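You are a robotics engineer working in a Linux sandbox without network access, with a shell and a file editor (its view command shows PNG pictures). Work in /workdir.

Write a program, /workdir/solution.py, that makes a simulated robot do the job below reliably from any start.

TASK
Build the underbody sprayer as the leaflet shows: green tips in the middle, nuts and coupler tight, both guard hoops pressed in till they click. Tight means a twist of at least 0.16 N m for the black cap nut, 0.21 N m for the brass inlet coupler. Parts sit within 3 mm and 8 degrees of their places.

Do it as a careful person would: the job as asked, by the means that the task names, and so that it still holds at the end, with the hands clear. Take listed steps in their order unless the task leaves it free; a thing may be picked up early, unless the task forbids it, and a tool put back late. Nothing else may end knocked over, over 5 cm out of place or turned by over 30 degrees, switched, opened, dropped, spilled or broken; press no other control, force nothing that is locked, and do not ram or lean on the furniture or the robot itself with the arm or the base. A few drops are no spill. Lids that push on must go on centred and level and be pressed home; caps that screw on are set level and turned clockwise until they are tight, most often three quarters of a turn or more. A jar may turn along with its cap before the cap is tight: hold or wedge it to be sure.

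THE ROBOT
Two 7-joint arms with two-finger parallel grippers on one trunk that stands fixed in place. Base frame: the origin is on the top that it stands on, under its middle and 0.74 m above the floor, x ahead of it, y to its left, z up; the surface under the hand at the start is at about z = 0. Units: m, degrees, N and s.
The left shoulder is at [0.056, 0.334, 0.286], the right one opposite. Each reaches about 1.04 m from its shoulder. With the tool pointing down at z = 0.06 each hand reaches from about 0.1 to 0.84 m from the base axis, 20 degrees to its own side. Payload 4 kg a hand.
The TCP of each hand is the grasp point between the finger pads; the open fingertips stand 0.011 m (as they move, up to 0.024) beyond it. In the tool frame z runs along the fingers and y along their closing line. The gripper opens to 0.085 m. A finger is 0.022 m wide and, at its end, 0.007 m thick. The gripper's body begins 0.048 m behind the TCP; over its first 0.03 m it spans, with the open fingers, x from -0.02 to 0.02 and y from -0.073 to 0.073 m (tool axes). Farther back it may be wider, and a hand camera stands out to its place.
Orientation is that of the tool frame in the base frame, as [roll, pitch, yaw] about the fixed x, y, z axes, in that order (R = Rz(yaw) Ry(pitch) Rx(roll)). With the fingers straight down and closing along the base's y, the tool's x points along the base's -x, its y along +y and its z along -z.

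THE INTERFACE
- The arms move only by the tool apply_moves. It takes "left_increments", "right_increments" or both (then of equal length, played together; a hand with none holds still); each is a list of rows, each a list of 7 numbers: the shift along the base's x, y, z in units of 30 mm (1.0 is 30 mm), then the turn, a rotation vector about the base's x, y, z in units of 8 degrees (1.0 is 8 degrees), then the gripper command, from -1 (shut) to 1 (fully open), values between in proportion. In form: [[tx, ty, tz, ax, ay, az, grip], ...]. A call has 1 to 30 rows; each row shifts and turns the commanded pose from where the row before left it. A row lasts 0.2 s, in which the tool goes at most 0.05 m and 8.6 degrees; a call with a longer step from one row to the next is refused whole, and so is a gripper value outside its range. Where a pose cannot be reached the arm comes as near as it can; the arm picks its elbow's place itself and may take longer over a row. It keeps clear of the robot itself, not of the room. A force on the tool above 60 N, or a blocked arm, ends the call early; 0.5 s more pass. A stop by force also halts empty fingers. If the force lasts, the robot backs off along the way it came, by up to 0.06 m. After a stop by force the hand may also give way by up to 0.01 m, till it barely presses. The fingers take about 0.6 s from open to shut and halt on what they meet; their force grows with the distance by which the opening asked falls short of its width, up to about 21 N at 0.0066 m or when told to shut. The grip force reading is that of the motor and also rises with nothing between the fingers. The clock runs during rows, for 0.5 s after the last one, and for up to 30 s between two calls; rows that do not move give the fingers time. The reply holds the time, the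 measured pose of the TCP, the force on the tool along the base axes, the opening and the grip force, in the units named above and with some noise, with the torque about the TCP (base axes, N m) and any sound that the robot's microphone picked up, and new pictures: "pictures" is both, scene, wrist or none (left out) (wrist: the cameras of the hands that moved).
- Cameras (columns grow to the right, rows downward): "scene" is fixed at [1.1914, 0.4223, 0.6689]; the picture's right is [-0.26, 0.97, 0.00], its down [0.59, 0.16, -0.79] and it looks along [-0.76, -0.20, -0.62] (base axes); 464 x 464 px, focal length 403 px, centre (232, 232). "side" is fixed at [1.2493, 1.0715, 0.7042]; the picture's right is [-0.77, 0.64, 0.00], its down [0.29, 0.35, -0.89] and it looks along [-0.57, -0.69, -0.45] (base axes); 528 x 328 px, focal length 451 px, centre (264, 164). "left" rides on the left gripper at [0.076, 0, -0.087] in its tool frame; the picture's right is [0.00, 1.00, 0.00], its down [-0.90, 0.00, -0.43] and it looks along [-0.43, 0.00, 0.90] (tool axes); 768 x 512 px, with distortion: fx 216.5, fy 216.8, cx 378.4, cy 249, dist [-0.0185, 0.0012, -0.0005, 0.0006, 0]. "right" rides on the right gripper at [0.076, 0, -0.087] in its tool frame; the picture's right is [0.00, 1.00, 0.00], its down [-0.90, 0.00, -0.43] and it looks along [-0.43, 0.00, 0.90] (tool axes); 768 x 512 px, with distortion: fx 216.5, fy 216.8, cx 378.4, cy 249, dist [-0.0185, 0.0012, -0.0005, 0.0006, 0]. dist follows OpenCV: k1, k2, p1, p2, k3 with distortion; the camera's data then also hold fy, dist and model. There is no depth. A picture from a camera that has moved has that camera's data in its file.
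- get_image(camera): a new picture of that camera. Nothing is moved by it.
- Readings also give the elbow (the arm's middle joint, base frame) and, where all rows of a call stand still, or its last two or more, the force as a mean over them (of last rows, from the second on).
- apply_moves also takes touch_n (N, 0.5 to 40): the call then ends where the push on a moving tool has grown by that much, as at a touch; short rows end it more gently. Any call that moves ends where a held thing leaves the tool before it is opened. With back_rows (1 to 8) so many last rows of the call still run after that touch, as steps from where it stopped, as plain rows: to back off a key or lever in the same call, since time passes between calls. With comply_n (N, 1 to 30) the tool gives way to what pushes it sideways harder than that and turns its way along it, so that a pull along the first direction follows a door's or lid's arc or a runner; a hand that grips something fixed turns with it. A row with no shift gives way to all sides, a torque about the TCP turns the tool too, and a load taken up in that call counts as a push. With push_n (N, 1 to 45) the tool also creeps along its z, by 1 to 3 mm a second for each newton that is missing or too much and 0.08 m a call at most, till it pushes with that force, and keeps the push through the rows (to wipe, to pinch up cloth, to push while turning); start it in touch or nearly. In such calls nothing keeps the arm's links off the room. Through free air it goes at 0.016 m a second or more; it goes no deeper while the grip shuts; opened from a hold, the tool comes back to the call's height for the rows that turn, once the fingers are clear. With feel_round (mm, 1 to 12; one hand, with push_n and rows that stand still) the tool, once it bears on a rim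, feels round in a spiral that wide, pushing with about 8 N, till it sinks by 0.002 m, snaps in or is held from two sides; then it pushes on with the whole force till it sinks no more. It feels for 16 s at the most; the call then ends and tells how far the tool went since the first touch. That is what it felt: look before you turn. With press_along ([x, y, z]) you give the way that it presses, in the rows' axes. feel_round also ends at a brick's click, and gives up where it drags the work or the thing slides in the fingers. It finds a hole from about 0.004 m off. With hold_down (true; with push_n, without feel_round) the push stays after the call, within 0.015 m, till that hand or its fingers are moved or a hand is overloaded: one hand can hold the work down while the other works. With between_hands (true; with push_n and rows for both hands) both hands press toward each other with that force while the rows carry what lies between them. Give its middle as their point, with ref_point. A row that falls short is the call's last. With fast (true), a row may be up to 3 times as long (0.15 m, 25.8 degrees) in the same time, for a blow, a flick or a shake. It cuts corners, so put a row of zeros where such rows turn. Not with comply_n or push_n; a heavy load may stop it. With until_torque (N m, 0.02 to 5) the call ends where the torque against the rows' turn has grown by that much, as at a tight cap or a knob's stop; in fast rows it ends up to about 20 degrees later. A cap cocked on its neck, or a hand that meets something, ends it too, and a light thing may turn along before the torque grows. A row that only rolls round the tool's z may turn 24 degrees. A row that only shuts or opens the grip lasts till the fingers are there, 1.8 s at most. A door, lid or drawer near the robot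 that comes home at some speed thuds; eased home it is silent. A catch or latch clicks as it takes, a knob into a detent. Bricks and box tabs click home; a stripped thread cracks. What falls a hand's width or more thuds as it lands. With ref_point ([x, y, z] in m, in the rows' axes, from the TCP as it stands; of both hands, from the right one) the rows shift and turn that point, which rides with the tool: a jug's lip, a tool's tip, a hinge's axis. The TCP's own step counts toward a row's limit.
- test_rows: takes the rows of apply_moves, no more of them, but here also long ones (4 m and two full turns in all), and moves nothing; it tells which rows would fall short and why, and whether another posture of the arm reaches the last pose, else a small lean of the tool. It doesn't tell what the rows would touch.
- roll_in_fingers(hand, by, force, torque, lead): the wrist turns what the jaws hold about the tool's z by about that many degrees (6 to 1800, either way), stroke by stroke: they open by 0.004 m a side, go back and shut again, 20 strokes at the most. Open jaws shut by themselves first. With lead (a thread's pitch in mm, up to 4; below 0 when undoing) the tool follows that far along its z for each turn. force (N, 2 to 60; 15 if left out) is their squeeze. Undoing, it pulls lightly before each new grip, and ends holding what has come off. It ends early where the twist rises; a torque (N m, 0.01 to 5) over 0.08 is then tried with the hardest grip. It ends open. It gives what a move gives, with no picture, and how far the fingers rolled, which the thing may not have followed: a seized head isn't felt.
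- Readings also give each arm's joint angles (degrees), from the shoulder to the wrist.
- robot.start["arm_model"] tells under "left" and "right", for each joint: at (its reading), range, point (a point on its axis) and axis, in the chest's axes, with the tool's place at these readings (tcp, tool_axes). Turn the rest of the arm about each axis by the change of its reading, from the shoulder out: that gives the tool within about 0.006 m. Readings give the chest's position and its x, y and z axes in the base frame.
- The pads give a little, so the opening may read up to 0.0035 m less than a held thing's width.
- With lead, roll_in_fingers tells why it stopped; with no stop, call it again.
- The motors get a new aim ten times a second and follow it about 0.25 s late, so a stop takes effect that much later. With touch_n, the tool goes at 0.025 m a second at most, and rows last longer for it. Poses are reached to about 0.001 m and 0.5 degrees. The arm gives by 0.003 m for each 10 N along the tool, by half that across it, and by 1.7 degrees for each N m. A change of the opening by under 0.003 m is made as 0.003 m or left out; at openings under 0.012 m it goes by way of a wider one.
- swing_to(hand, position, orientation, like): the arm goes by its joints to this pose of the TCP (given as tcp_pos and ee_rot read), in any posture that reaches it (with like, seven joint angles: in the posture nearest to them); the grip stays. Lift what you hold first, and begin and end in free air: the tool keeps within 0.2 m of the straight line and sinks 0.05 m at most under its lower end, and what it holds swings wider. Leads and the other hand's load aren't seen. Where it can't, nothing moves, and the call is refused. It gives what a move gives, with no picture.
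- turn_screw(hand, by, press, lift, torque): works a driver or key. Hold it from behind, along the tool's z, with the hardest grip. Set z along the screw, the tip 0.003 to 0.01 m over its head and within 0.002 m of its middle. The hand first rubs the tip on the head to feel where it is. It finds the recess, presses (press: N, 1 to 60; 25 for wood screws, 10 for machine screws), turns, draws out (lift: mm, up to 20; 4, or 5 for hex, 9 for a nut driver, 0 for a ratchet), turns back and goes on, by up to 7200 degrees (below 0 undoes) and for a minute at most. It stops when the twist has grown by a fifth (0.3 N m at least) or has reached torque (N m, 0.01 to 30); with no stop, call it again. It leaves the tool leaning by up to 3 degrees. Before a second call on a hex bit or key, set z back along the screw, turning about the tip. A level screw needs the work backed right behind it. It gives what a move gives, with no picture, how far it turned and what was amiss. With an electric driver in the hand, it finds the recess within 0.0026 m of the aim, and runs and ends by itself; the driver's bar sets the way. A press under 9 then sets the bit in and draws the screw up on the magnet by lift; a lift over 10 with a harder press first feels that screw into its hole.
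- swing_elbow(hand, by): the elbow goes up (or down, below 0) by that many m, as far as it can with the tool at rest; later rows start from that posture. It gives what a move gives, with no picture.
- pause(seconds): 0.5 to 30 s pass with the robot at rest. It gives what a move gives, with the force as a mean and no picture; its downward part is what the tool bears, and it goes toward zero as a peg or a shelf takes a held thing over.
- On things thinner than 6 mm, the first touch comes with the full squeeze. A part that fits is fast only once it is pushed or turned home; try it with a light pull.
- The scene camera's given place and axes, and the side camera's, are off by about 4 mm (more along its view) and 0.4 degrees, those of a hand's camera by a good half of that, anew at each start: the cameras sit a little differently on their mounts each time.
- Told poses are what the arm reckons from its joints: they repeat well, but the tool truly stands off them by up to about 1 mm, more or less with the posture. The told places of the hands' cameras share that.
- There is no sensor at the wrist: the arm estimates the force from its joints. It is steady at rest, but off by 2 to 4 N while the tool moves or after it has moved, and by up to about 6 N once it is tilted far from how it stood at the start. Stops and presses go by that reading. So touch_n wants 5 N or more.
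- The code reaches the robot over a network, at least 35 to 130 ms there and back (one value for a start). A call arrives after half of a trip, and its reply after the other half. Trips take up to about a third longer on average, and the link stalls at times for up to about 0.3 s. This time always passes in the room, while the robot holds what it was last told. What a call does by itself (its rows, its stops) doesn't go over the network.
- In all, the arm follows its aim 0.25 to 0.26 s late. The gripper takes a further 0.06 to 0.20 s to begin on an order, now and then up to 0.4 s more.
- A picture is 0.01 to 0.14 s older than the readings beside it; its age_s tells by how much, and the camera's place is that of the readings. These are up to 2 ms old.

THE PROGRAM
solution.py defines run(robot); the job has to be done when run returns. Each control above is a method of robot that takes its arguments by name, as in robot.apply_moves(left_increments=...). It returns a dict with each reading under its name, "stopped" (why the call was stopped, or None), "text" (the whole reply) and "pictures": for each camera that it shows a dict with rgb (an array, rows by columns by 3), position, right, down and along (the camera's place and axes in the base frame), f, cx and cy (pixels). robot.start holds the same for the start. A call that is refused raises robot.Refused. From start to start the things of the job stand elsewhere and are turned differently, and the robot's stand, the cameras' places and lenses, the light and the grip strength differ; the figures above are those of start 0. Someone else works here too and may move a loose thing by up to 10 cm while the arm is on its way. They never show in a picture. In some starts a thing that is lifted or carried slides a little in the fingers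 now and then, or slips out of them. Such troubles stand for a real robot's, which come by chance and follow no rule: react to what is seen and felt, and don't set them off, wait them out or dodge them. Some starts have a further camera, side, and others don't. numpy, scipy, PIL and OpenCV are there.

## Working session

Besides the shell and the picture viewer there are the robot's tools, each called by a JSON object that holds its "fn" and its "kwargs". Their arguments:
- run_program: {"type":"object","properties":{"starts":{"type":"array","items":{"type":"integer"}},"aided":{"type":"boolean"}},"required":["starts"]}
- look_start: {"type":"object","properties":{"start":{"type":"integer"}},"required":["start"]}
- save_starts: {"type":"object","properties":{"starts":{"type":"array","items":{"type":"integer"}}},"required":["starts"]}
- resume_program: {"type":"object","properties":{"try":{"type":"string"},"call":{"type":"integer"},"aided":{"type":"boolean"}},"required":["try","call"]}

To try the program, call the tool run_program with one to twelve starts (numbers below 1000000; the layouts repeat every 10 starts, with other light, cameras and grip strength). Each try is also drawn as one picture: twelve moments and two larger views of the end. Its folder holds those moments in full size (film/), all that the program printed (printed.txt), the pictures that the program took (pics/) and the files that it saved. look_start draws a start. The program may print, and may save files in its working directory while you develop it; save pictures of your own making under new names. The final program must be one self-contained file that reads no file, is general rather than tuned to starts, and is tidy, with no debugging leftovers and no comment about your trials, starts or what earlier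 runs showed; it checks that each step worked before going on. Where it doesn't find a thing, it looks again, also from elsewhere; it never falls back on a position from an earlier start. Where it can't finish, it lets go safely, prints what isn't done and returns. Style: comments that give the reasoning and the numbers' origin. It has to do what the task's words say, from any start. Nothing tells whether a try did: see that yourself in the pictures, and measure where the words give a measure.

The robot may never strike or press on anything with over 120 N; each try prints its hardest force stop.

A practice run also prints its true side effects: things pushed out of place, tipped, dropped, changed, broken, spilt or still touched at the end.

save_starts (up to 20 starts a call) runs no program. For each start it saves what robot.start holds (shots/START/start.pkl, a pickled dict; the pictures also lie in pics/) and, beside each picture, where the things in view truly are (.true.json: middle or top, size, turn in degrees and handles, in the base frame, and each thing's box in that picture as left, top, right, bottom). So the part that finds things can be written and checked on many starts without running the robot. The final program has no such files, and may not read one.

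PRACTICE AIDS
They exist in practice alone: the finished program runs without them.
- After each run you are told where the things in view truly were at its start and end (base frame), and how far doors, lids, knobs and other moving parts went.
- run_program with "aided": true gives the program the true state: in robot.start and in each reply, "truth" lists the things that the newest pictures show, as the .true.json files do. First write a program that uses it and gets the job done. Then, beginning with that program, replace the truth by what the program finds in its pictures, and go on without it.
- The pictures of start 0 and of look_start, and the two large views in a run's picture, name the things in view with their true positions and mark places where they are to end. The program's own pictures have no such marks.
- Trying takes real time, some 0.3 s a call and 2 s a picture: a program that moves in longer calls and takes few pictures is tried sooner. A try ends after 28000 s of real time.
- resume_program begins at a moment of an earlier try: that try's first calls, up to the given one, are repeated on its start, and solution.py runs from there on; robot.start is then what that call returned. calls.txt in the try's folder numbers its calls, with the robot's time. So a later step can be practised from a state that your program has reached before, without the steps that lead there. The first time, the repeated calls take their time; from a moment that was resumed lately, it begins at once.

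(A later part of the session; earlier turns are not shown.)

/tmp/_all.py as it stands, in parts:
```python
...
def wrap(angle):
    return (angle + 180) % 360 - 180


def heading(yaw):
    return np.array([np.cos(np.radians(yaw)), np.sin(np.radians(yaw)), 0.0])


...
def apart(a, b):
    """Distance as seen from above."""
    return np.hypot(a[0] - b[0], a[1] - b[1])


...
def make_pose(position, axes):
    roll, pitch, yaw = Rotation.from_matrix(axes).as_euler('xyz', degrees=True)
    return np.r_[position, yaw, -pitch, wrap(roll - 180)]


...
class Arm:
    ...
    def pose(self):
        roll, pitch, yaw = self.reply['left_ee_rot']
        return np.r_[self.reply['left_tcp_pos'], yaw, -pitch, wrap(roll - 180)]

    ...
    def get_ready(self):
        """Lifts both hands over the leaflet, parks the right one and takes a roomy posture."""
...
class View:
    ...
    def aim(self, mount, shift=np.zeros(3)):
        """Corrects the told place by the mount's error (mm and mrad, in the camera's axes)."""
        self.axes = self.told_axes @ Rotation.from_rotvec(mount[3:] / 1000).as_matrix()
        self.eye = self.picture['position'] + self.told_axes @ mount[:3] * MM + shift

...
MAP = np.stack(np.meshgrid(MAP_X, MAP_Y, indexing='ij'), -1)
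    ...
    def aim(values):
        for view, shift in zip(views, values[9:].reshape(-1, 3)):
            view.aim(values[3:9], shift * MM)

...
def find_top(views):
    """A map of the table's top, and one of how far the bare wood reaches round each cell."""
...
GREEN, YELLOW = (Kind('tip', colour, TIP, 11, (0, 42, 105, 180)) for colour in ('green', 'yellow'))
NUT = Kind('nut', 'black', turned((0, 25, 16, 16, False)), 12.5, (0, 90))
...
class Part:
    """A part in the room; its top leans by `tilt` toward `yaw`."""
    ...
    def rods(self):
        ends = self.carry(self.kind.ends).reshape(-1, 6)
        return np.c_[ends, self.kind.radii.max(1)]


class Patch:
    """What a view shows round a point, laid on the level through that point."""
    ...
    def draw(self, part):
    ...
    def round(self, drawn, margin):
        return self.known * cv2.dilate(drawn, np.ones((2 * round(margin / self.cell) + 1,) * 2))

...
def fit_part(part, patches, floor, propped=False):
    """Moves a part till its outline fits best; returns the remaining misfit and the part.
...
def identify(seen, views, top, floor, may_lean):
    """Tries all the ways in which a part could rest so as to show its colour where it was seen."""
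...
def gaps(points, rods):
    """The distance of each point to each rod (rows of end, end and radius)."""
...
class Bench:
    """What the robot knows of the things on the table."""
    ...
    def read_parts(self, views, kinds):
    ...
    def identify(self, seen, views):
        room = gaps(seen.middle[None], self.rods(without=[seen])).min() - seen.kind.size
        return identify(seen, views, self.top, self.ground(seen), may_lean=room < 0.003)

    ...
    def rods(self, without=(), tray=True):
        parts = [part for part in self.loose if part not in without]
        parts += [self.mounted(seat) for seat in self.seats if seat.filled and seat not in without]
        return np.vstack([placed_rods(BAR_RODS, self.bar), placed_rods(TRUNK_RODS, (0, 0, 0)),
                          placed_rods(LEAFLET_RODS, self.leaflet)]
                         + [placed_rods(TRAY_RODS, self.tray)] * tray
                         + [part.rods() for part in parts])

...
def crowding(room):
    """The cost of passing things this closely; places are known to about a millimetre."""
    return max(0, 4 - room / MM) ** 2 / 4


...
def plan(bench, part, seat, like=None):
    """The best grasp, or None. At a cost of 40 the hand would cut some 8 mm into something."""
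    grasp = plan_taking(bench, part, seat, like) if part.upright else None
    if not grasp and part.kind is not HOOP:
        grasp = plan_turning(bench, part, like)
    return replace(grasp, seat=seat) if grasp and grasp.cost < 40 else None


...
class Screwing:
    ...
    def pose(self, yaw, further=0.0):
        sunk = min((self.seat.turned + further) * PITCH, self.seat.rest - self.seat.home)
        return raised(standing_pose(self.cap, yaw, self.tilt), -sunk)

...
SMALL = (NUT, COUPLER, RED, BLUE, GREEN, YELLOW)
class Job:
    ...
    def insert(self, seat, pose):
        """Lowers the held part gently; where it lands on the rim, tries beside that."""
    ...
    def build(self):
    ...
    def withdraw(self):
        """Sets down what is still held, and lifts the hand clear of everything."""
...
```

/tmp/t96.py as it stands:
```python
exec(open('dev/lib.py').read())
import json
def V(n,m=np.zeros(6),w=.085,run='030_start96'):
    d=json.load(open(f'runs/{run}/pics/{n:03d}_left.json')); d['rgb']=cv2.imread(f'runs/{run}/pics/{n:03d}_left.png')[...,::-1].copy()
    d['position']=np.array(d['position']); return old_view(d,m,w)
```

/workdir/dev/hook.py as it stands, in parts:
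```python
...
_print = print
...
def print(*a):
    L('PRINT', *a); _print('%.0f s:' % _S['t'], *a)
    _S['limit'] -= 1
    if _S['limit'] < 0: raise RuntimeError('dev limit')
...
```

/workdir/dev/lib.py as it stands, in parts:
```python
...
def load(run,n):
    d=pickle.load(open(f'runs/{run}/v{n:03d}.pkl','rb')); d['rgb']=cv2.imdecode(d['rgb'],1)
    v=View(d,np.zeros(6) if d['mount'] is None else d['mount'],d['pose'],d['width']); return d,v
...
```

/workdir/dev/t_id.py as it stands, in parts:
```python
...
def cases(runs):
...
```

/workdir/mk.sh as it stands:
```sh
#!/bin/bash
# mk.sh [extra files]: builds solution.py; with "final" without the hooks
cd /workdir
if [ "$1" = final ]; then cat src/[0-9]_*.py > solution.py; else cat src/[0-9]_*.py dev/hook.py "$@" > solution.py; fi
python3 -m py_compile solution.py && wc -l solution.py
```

```bash
cd /workdir && python3 - <<'E'
import sys; sys.path.insert(0,'dev'); from sub import sub
sub('4','''    """Tries all the ways in which a part could rest so as to show its colour where it was seen."""
    kind, point = seen.kind, seen.middle
    patches = [Patch(view, kind, point, top) for view in views]
    ray = point - views[0].eye
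''','''    """Tries all the ways in which a part could rest so as to show its colour where it was seen.

    The more ways there are to fit by chance, the better a fit has to be. Clutter round the part
    adds alike to every misfit, so that handicap is bounded by the part's own area.
    """
    kind, point = seen.kind, seen.middle
    patches = [Patch(view, kind, point, top) for view in views]
    bound = 0.6 * sum(patch.draw(seen)[..., 0].sum() for patch in patches)
    ray = point - views[0].eye
''')
sub('4','''            # The more ways there are to fit by chance, the better a fit has to be.
            misfit, part = fit_part(guess, patches, floor)
            fits.append((misfit * (1.1 if tilt else 1), part))
''','''            misfit, part = fit_part(guess, patches, floor)
            fits.append((misfit + 0.1 * min(misfit, bound) * (tilt > 0), part))
''')
sub('4','''fits.append((1.35 * misfit, part))''','''fits.append((misfit + 0.35 * min(misfit, bound), part))''')
E
cat > dev/t_id2.py <<'E'
exec(open('dev/t_id.py').read().split("if __name__")[0])
N=0
for run,n,p,views,top,floor in cases(sys.argv[1:]):
    N+=1
    q=identify(p,views,top,floor,True)
    if abs(q.tilt-p.tilt)>3 or not p.upright or apart(p.middle,q.middle)>.0015: print(run[4:],n,p.kind.name,'tilt %.0f -> %.0f'%(p.tilt,q.tilt),'yaw %.0f -> %.0f'%(p.yaw,wrap(q.yaw)),((q.middle-p.middle)*1000).round(1),'%.2f -> %.2f'%(p.score,q.score),flush=True)
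print(N,'cases')
E
(timeout 560 python3 dev/t_id2.py runs/028_start7{1,3,5,9}/log.txt runs/028_start8{0,6}/log.txt > /tmp/a.txt) & timeout 560 python3 dev/t_id2.py runs/028_start7{2,4,6,8}/log.txt runs/028_start8{7,8}/log.txt > /tmp/b.txt; wait; cat /tmp/a.txt /tmp/b.txt; python3 - <<'E'
exec(open('/tmp/t96.py').read())
mount=np.load('/tmp/m96.npy')
top,room=find_top([V(n,mount) for n in (207,209,211,214,216,218,220,222,224,227,229,231)])
for pair in ((235,238),(242,244),(246,249),(253,255)):
    p=identify(Part(GREEN,np.array([.577,.377,.011])),[V(n,mount,.04) for n in pair],top,0,False); print(pair,p.middle*1000,p.yaw,p.tilt,p.score)
E
```

```text
start71 41 green tip tilt 105 -> 105 yaw -63 -> -63 [ 0.1 -0.   0. ] 0.87 -> 0.87
start71 43 green tip tilt 105 -> 105 yaw -146 -> -146 [-0. -0.  0.] 0.90 -> 0.90
start71 45 green tip tilt 42 -> 42 yaw 175 -> 176 [-0.1 -0.1  0. ] 0.91 -> 0.91
start71 79 brass coupler tilt 90 -> 90 yaw 113 -> 113 [-0.1 -0.1 -0. ] 0.85 -> 0.85
start71 87 brass coupler tilt 90 -> 90 yaw 113 -> 113 [ 0. -0. -0.] 0.85 -> 0.85
start73 41 yellow tip tilt 105 -> 105 yaw -87 -> -88 [-0.1 -0.   0. ] 0.84 -> 0.84
start73 43 yellow tip tilt 105 -> 105 yaw -88 -> -90 [ 0.  -0.1  0. ] 0.82 -> 0.82
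start73 79 brass coupler tilt 90 -> 90 yaw 75 -> 74 [-0.  0. -0.] 0.86 -> 0.86
start75 73 brass coupler tilt 90 -> 90 yaw -95 -> -95 [-0. -0. -0.] 0.82 -> 0.82
start75 75 brass coupler tilt 90 -> 90 yaw 61 -> 60 [-0.  0. -0.] 0.85 -> 0.85
start79 25 blue strainer tilt 83 -> 83 yaw -109 -> -109 [0. 0. 0.] 0.82 -> 0.82
start79 27 blue strainer tilt 83 -> 83 yaw 141 -> 141 [-0.  0.  0.] 0.87 -> 0.88
start79 77 brass coupler tilt 90 -> 90 yaw 167 -> 167 [ 0. -0. -0.] 0.86 -> 0.86
start80 73 brass coupler tilt 90 -> 90 yaw -63 -> -63 [-0.1 -0.  -0. ] 0.93 -> 0.93
start86 41 green tip tilt 105 -> 105 yaw -66 -> -67 [0. 0. 0.] 0.90 -> 0.90
start86 43 green tip tilt 42 -> 42 yaw -109 -> -109 [0.  0.1 0. ] 0.91 -> 0.91
start86 77 brass coupler tilt 90 -> 90 yaw 32 -> 32 [-0.  -0.1 -0. ] 0.88 -> 0.88
start86 79 brass coupler tilt 90 -> 90 yaw 76 -> 76 [-0.  -0.1 -0. ] 0.86 -> 0.86
103 cases
start72 73 brass coupler tilt 90 -> 90 yaw -22 -> -22 [-0.  0. -0.] 0.89 -> 0.89
start72 75 brass coupler tilt 90 -> 90 yaw -119 -> -119 [ 0.   0.1 -0. ] 0.86 -> 0.86
start74 73 brass coupler tilt 90 -> 90 yaw -24 -> -24 [-0.1 -0.  -0. ] 0.91 -> 0.91
start74 75 brass coupler tilt 90 -> 90 yaw -148 -> -148 [ 0.  0. -0.] 0.88 -> 0.88
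start76 53 green tip tilt 105 -> 105 yaw -66 -> -66 [-0.  -0.1  0. ] 0.88 -> 0.88
start76 55 green tip tilt 42 -> 42 yaw -99 -> -99 [-0.  0.  0.] 0.89 -> 0.90
start76 89 brass coupler tilt 90 -> 90 yaw 32 -> 32 [ 0.  -0.1 -0. ] 0.86 -> 0.86
start76 91 brass coupler tilt 90 -> 90 yaw 68 -> 68 [ 0.  -0.1 -0. ] 0.86 -> 0.86
start78 41 green tip tilt 105 -> 105 yaw -101 -> -100 [ 0. -0.  0.] 0.88 -> 0.88
start78 43 green tip tilt 42 -> 42 yaw -177 -> -176 [ 0. -0.  0.] 0.90 -> 0.90
start78 77 brass coupler tilt 90 -> 90 yaw 9 -> 9 [ 0.1  0.1 -0. ] 0.93 -> 0.93
start78 79 brass coupler tilt 90 -> 90 yaw -145 -> -145 [ 0. -0. -0.] 0.89 -> 0.89
start87 85 brass coupler tilt 90 -> 90 yaw -20 -> -21 [ 0.1  0.  -0. ] 0.90 -> 0.89
start88 41 green tip tilt 105 -> 105 yaw -100 -> -100 [-0.  0.  0.] 0.89 -> 0.89
start88 43 green tip tilt 42 -> 42 yaw -178 -> -177 [-0.1  0.1  0. ] 0.89 -> 0.89
start88 77 brass coupler tilt 90 -> 90 yaw 9 -> 9 [ 0. -0. -0.] 0.92 -> 0.92
start88 79 brass coupler tilt 90 -> 90 yaw -143 -> -143 [ 0.  0. -0.] 0.91 -> 0.91
104 cases
(235, 238) [577.356 375.481  10.334] 258.59045489421544 42.0 0.8705090061745314
(242, 244) [576.999 376.302  10.334] 259.27162768890446 42.0 0.8786382079231473
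(246, 249) [577.282 375.542  10.334] 257.6338403572382 42.0 0.8748196841391376
(253, 255) [576.909 376.323  10.334] 257.88829745488965 42.0 0.8700370171975075
```

```bash
cd /workdir && python3 - <<'E'
import sys; sys.path.insert(0,'dev'); from sub import sub
sub('6','''            cost += crowding(room - 0.004)
            if cost < best[0]:
''','''            cost += crowding(room - 0.004) + 1.5 * (tilt > 0 and not fenced(goal, rods))
            if cost < best[0]:
''')
sub('6','''def plan_setting_down(bench''','''def fenced(part, rods):
    """Whether a leaning part that slid away, base first, would meet something before the edge."""
    path = part.middle - np.outer(np.arange(0, 0.3, 0.005), heading(part.yaw))
    return gaps(path, rods).min() < 0.003


def plan_setting_down(bench''')
E
cat > dev/t_sv.py <<'E'
exec(open('dev/lib.py').read())
import re
def P(p): return '%s [%s] yaw %.0f tilt %.0f score %.2f'%(p.kind.name,' '.join('%.1f'%v for v in p.middle*1000),wrap(p.yaw),p.tilt,p.score)
def first_bench(run):
    D=[load(run,i) for i in range(9)]; vs=[v for d,v in D[:8]]; d=D[8][0]
    for v in vs: v.aim(d['mount'])
    b=Bench(); b.bar,b.tray=d['bar'],d['tray']; b.read_parts(vs,SMALL); return b
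if __name__=='__main__':
  for run in sys.argv[1:]:
    b=first_bench(run); L=open(f'runs/{run}/log.txt').read().split('SURVEY')[1].split('TAKE')[0]
    old=[(m[0],np.array(m[1].split(),float),float(m[3])) for m in re.findall(r'(\w+ \w+) \[(.*?)\] yaw (\S+) tilt (\S+) score',L)]
    print(run,len(old),len(b.loose))
    for p in b.loose:
        o=min((o for o in old if o[0]==p.kind.name),key=lambda o:np.linalg.norm(o[1]-p.middle*1000))
        if np.linalg.norm(o[1]-p.middle*1000)>1 or abs(o[2]-p.tilt)>2: print('   changed',P(p),'was',o)
    b.loose=[p for p in b.loose if p.kind.family!='strainer' and not(p.kind.family=='tip' and p.upright)]
    for s in b.steps[0]: s.filled=s.done=True
    for p in b.loose:
        if p.kind.family=='tip':
            t=time.time(); g=plan(b,p,b.steps[1][1]); print('   ',P(p),'->',g and (P(g.goal),g.pose[3:].round(),make_pose(np.zeros(3),g.axes)[3:].round(),round(g.cost,1),fenced(g.goal,b.rods(without=[p]))),'%.1fs'%(time.time()-t))
E
(timeout 560 python3 dev/t_sv.py 028_start7{1,3,5,9} 028_start8{0,6} 023_start6{1,3,6}> /tmp/a.txt) & timeout 560 python3 dev/t_sv.py 028_start7{2,4,6,8} 028_start8{7,8} 023_start6{4,8,9} > /tmp/b.txt; wait; cat /tmp/a.txt /tmp/b.txt
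```

```text
028_start71 14 14
    green tip [732.5 242.9 12.3] yaw -63 tilt 105 score 0.84 -> ('green tip [448.0 56.0 8.3] yaw 54 tilt 105 score 0.00', array([-63.,  -0.,   0.]), array([54., -0.,  0.]), np.float64(9.4), np.True_) 2.2s
028_start73 14 14
    yellow tip [714.3 278.6 15.2] yaw 0 tilt 180 score 0.80 -> ('yellow tip [544.0 272.0 8.3] yaw 173 tilt 105 score 0.00', array([-80.,  60.,   0.]), array([ -7., -15.,   0.]), np.float64(10.4), np.True_) 1.4s
028_start75 14 14
028_start79 14 14
028_start80 14 14
028_start86 14 14
    green tip [738.0 240.9 12.3] yaw -66 tilt 105 score 0.87 -> ('green tip [520.0 248.0 10.3] yaw 79 tilt 42 score 0.00', array([-66., -18.,   8.]), array([79., 45.,  0.]), np.float64(7.8), np.True_) 1.6s
023_start61 14 14
    green tip [734.2 242.3 12.3] yaw -64 tilt 105 score 0.85 -> ('green tip [448.0 56.0 8.3] yaw 54 tilt 105 score 0.00', array([-64.,  -0.,   0.]), array([54., -0.,  0.]), np.float64(9.5), np.True_) 3.1s
023_start63 14 14
    yellow tip [714.6 280.6 15.2] yaw 0 tilt 180 score 0.78 -> ('yellow tip [544.0 272.0 8.3] yaw 173 tilt 105 score 0.00', array([-80.,  60.,   0.]), array([ -7., -15.,   0.]), np.float64(10.4), np.True_) 2.8s
023_start66 14 14
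    green tip [738.7 243.1 12.3] yaw -66 tilt 105 score 0.86 -> ('green tip [520.0 248.0 10.3] yaw 79 tilt 42 score 0.00', array([-65., -18.,   8.]), array([79., 45.,  0.]), np.float64(7.8), np.True_) 1.5s
028_start72 14 14
028_start74 14 14
028_start76 14 14
    green tip [738.7 241.6 12.3] yaw -66 tilt 105 score 0.84 -> ('green tip [520.0 248.0 10.3] yaw 79 tilt 42 score 0.00', array([-65., -18.,   8.]), array([79., 45.,  0.]), np.float64(7.8), np.True_) 1.3s
028_start78 14 14
    green tip [712.9 186.7 12.3] yaw -100 tilt 105 score 0.83 -> ('green tip [472.0 104.0 10.3] yaw -179 tilt 42 score 0.00', array([80., 36.,  0.]), array([  1., -27.,   0.]), np.float64(4.2), np.True_) 4.0s
028_start87 14 14
028_start88 14 14
    green tip [713.5 185.5 12.3] yaw -100 tilt 105 score 0.83 -> ('green tip [472.0 104.0 10.3] yaw -179 tilt 42 score 0.00', array([80., 36.,  0.]), array([  1., -27.,   0.]), np.float64(4.3), np.True_) 1.3s
023_start64 14 14
023_start68 14 14
    green tip [711.1 183.0 12.3] yaw -100 tilt 105 score 0.80 -> ('green tip [472.0 104.0 10.3] yaw -179 tilt 42 score 0.00', array([80., 36.,  0.]), array([  1., -27.,   0.]), np.float64(4.3), np.True_) 2.2s
023_start69 14 14
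```

```bash
cd /workdir && cat > dev/x_96.py <<'E'
def _run(robot):
    job = Job(robot); b = job.bench
    for s in b.steps[0] + [b.steps[1][i] for i in (0, 1, 3)]: s.filled = s.done = True
    b.steps = b.steps[:2]
    job.arm.get_ready(); job.build(); job.withdraw()
    _print([s.done for s in b.steps[1]])
E
./mk.sh dev/x_96.py
```

```text
1785 solution.py
```

{"fn": "resume_program", "kwargs": {"try": "030_start96", "call": 197}}

```text
start 96: the program ran to its end; ended at 500 s after 105 calls; force stops 0; side effects: none; picture: runs/031_start96/film.png
truly, at the start (base frame, m): spray bar middle [0.416, 0.072, 0.039], turned 176.0 degrees; blue strainer middle [0.706, 0.33, 0.016], turned 89.0 degrees; yellow spray tip middle [0.646, 0.341, 0.011], turned 131.0 degrees; blue strainer middle [0.778, 0.222, 0.02], turned -90.0 degrees; green spray tip middle [0.739, 0.242, 0.012], turned 155.0 degrees; blue strainer middle [0.778, 0.17, 0.02], turned -90.0 degrees; green spray tip middle [0.722, 0.119, 0.016], turned -90.0 degrees; blue strainer middle [0.762, 0.132, 0.02], turned -152.0 degrees; yellow spray tip middle [0.722, 0.17, 0.016], turned -90.0 degrees; red strainer middle [0.776, 0.091, 0.02], turned 32.0 degrees; black cap nut middle [0.666, 0.274, 0.017], turned -90.0 degrees; black cap nut middle [0.666, 0.222, 0.017], turned -90.0 degrees; black cap nut middle [0.666, 0.17, 0.017], turned -90.0 degrees; black cap nut middle [0.666, 0.118, 0.017], turned -90.0 degrees; brass inlet coupler middle [0.707, 0.091, 0.02], turned 123.0 degrees; orange guard hoop middle [0.153, 0.158, 0.053], turned -171.0 degrees
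truly, at the end (base frame, m): spray bar middle [0.416, 0.072, 0.039], turned 176.0 degrees; blue strainer middle [0.549, 0.074, 0.071], turned 59.0 degrees; yellow spray tip middle [0.55, 0.074, 0.091], turned 101.0 degrees; blue strainer middle [0.463, 0.08, 0.071], turned -106.0 degrees; green spray tip middle [0.372, 0.087, 0.091], turned 120.0 degrees; blue strainer middle [0.371, 0.087, 0.071], turned -120.0 degrees; green spray tip middle [0.463, 0.08, 0.091], turned -40.0 degrees; blue strainer middle [0.286, 0.093, 0.071], turned 177.0 degrees; yellow spray tip middle [0.286, 0.093, 0.091], turned -129.0 degrees; red strainer middle [0.412, 0.026, 0.071], turned 11.0 degrees; black cap nut middle [0.666, 0.274, 0.017], turned -90.0 degrees; black cap nut middle [0.666, 0.222, 0.017], turned -90.0 degrees; black cap nut middle [0.666, 0.17, 0.017], turned -90.0 degrees; black cap nut middle [0.666, 0.118, 0.017], turned -90.0 degrees; brass inlet coupler middle [0.706, 0.093, 0.02], turned 120.0 degrees; orange guard hoop middle [0.153, 0.158, 0.053], turned -171.0 degrees
388 s: Trying again: no green tip is found within reach.
427 s: Trying again: no green tip is found within reach.
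[True, True, True, True]
wall 292 s, sim 500 s, 40 pictures
```

```bash
cd /workdir && grep -v '  #\|VIEW' runs/031_start96/log.txt | grep -v "nut\|coupler" | cut -c1-220
```

```text
 357.2 best 160 [  0.4139   0.0728 175.8417] [-0.7745  1.6926  0.9634 -0.8658  1.721   0.5035] share 0.59
 365.9 best 270 [0.7178 0.1711 0.1168] [] share 0.70
 382.9 SURVEY bar [  0.4139   0.0728 175.8417] tray [0.7178 0.1711 0.1168] leaflet [   0.313   -0.034 -178.   ] mount [-0.7745  1.6926  0.9634 -0.8658  1.721   0.5035]
 387.9 SEEN None
 387.9 PRINT Trying again: no green tip is found within reach.
 399.2 best 160 [  0.4136   0.0729 175.841 ] [] share 0.62
 405.3 best 270 [0.7177 0.1712 0.172 ] [] share 0.61
 421.7 SURVEY bar [  0.4136   0.0729 175.841 ] tray [0.7177 0.1712 0.172 ] leaflet [   0.313   -0.034 -178.   ] mount [-0.7745  1.6926  0.9634 -0.8658  1.721   0.5035]
 426.8 SEEN None
 426.8 PRINT Trying again: no green tip is found within reach.
 438.0 best 160 [  0.4143   0.0728 175.8151] [] share 0.60
 444.2 best 270 [0.7178 0.1712 0.1392] [] share 0.65
 444.2 identify green tip [576.3 375.3 10.3] yaw -102 tilt 42 score 0.77
 444.2 SURVEY bar [  0.4143   0.0728 175.8151] tray [0.7178 0.1712 0.1392] leaflet [   0.313   -0.034 -178.   ] mount [-0.7745  1.6926  0.9634 -0.8658  1.721   0.5035]
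 444.2     green tip [576.3 375.3 10.3] yaw -102 tilt 42 score 0.77
 444.2 TAKE green tip [576.3 375.3 10.3] yaw -102 tilt 42 score 0.77 pose [573.0 359.9 27.8 77.9 42.0 0.0] open 22.5 cost 1.9 -> green tip [520.0 248.0 11.0] yaw 169 tilt 0 score 0.00 tool [-11.  -0.   0.] for (46, -12)
 452.7 REPLAN green tip [576.3 375.3 10.3] yaw -102 tilt 42 score 0.77 pose [573.0 359.9 27.8 77.9 42.0 0.0] open 22.5 cost 1.9 -> green tip [520.0 248.0 11.0] yaw 169 tilt 0 score 0.00 tool [-11.  -0.   0.]
 454.7 identify green tip [576.8 375.9 10.3] yaw -102 tilt 42 score 0.86
 454.7 REPLAN green tip [576.8 375.9 10.3] yaw -102 tilt 42 score 0.77 pose [573.7 360.5 27.8 78.5 42.0 -0.0] open 22.5 cost 1.9 -> green tip [520.0 248.0 11.0] yaw 169 tilt 0 score 0.00 tool [-11.  -0.   0.]
 463.0 SETDOWN green tip [520.0 248.0 11.0] yaw 169 tilt 0 score 0.00
 475.3 TAKE green tip [520.0 248.0 11.0] yaw 169 tilt 0 score 0.00 pose [520.0 248.0 36.3 -10.0 0.0 0.0] open 22.5 cost 0.0 for (46, -12)
 476.7 REPLAN green tip [518.5 248.8 11.0] yaw 169 tilt 0 score 0.00 pose [518.5 248.8 36.3 -10.0 0.0 0.0] open 22.5 cost 0.0
 478.1 identify green tip [518.4 248.8 11.0] yaw 169 tilt 0 score 0.89
 485.9 PUT green tip (46, -12)
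 488.0 INHAND green tip shift -0.3 -0.5 -0.0 score 0.90 
 488.0 SEEN None
 488.0 SEEN blue strainer [370.1 88.3 83.0] yaw 176 tilt 0 score 0.81
 488.0 LOCATE green tip [370.1 88.3 91.5] yaw 176 tilt 0 score 0.00 off bar model 0.7 0.2 0.0
 493.1 INSERTED True above rest -0.5 nudge 0.5 0.0
 496.9 SEEN green tip [370.6 88.2 91.5] yaw 176 tilt 0 score 0.91
 496.9 DONE green tip (46, -12) turned 0
```

```bash
cd /workdir && python3 - <<'E'
import sys; sys.path.insert(0,'dev'); from sub import sub
sub('4','''    # The trunk is as black as a nut, and hides the table behind it.
    ahead = (cv2.erode(top, np.ones((5, 5))) > 0) & (MAP[..., 0] > -0.08)
''','''    # A part may overhang the table's edge, but the floor there is as black as a nut.
    # So is the trunk, which also hides the table behind it.
    resize = cv2.erode if kind is NUT else cv2.dilate
    ahead = (resize(top, np.ones((5, 5))) > 0) & (MAP[..., 0] > -0.08)
''')
E
python3 - <<'E'
exec(open('dev/t_sv.py').read().split("if __name__")[0])
for ns in (range(2,14),range(15,27)):
    D=[load('031_start96',i) for i in ns]; d=D[-1][0]; vs=[v for _,v in D]
    for v in vs: v.aim(d['mount'])
    b=Bench(); b.bar,b.tray=d['bar'],d['tray']
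    for s in b.steps[0] + [b.steps[1][i] for i in (0, 1, 3)]: s.filled = s.done = True
    b.read_parts(vs[:6],SMALL); print([P(p) for p in b.loose if p.kind is not NUT])
E
(python3 dev/t_sv.py 028_start7{2,5,9} > /tmp/a.txt) & python3 dev/t_sv.py 028_start8{0,7} 028_start74 > /tmp/b.txt; wait; cat /tmp/a.txt /tmp/b.txt; ./mk.sh dev/x_mix.py
```

```text
['brass coupler [692.8 87.0 19.9] yaw 30 tilt 90 score 0.80', 'green tip [575.9 375.5 10.3] yaw -99 tilt 42 score 0.81']
['brass coupler [692.7 87.1 19.9] yaw 30 tilt 90 score 0.82', 'green tip [576.4 375.8 10.3] yaw -102 tilt 42 score 0.80']
028_start72 14 14
028_start75 14 14
028_start79 14 14
028_start80 14 14
028_start87 14 14
028_start74 14 14
1854 solution.py
```

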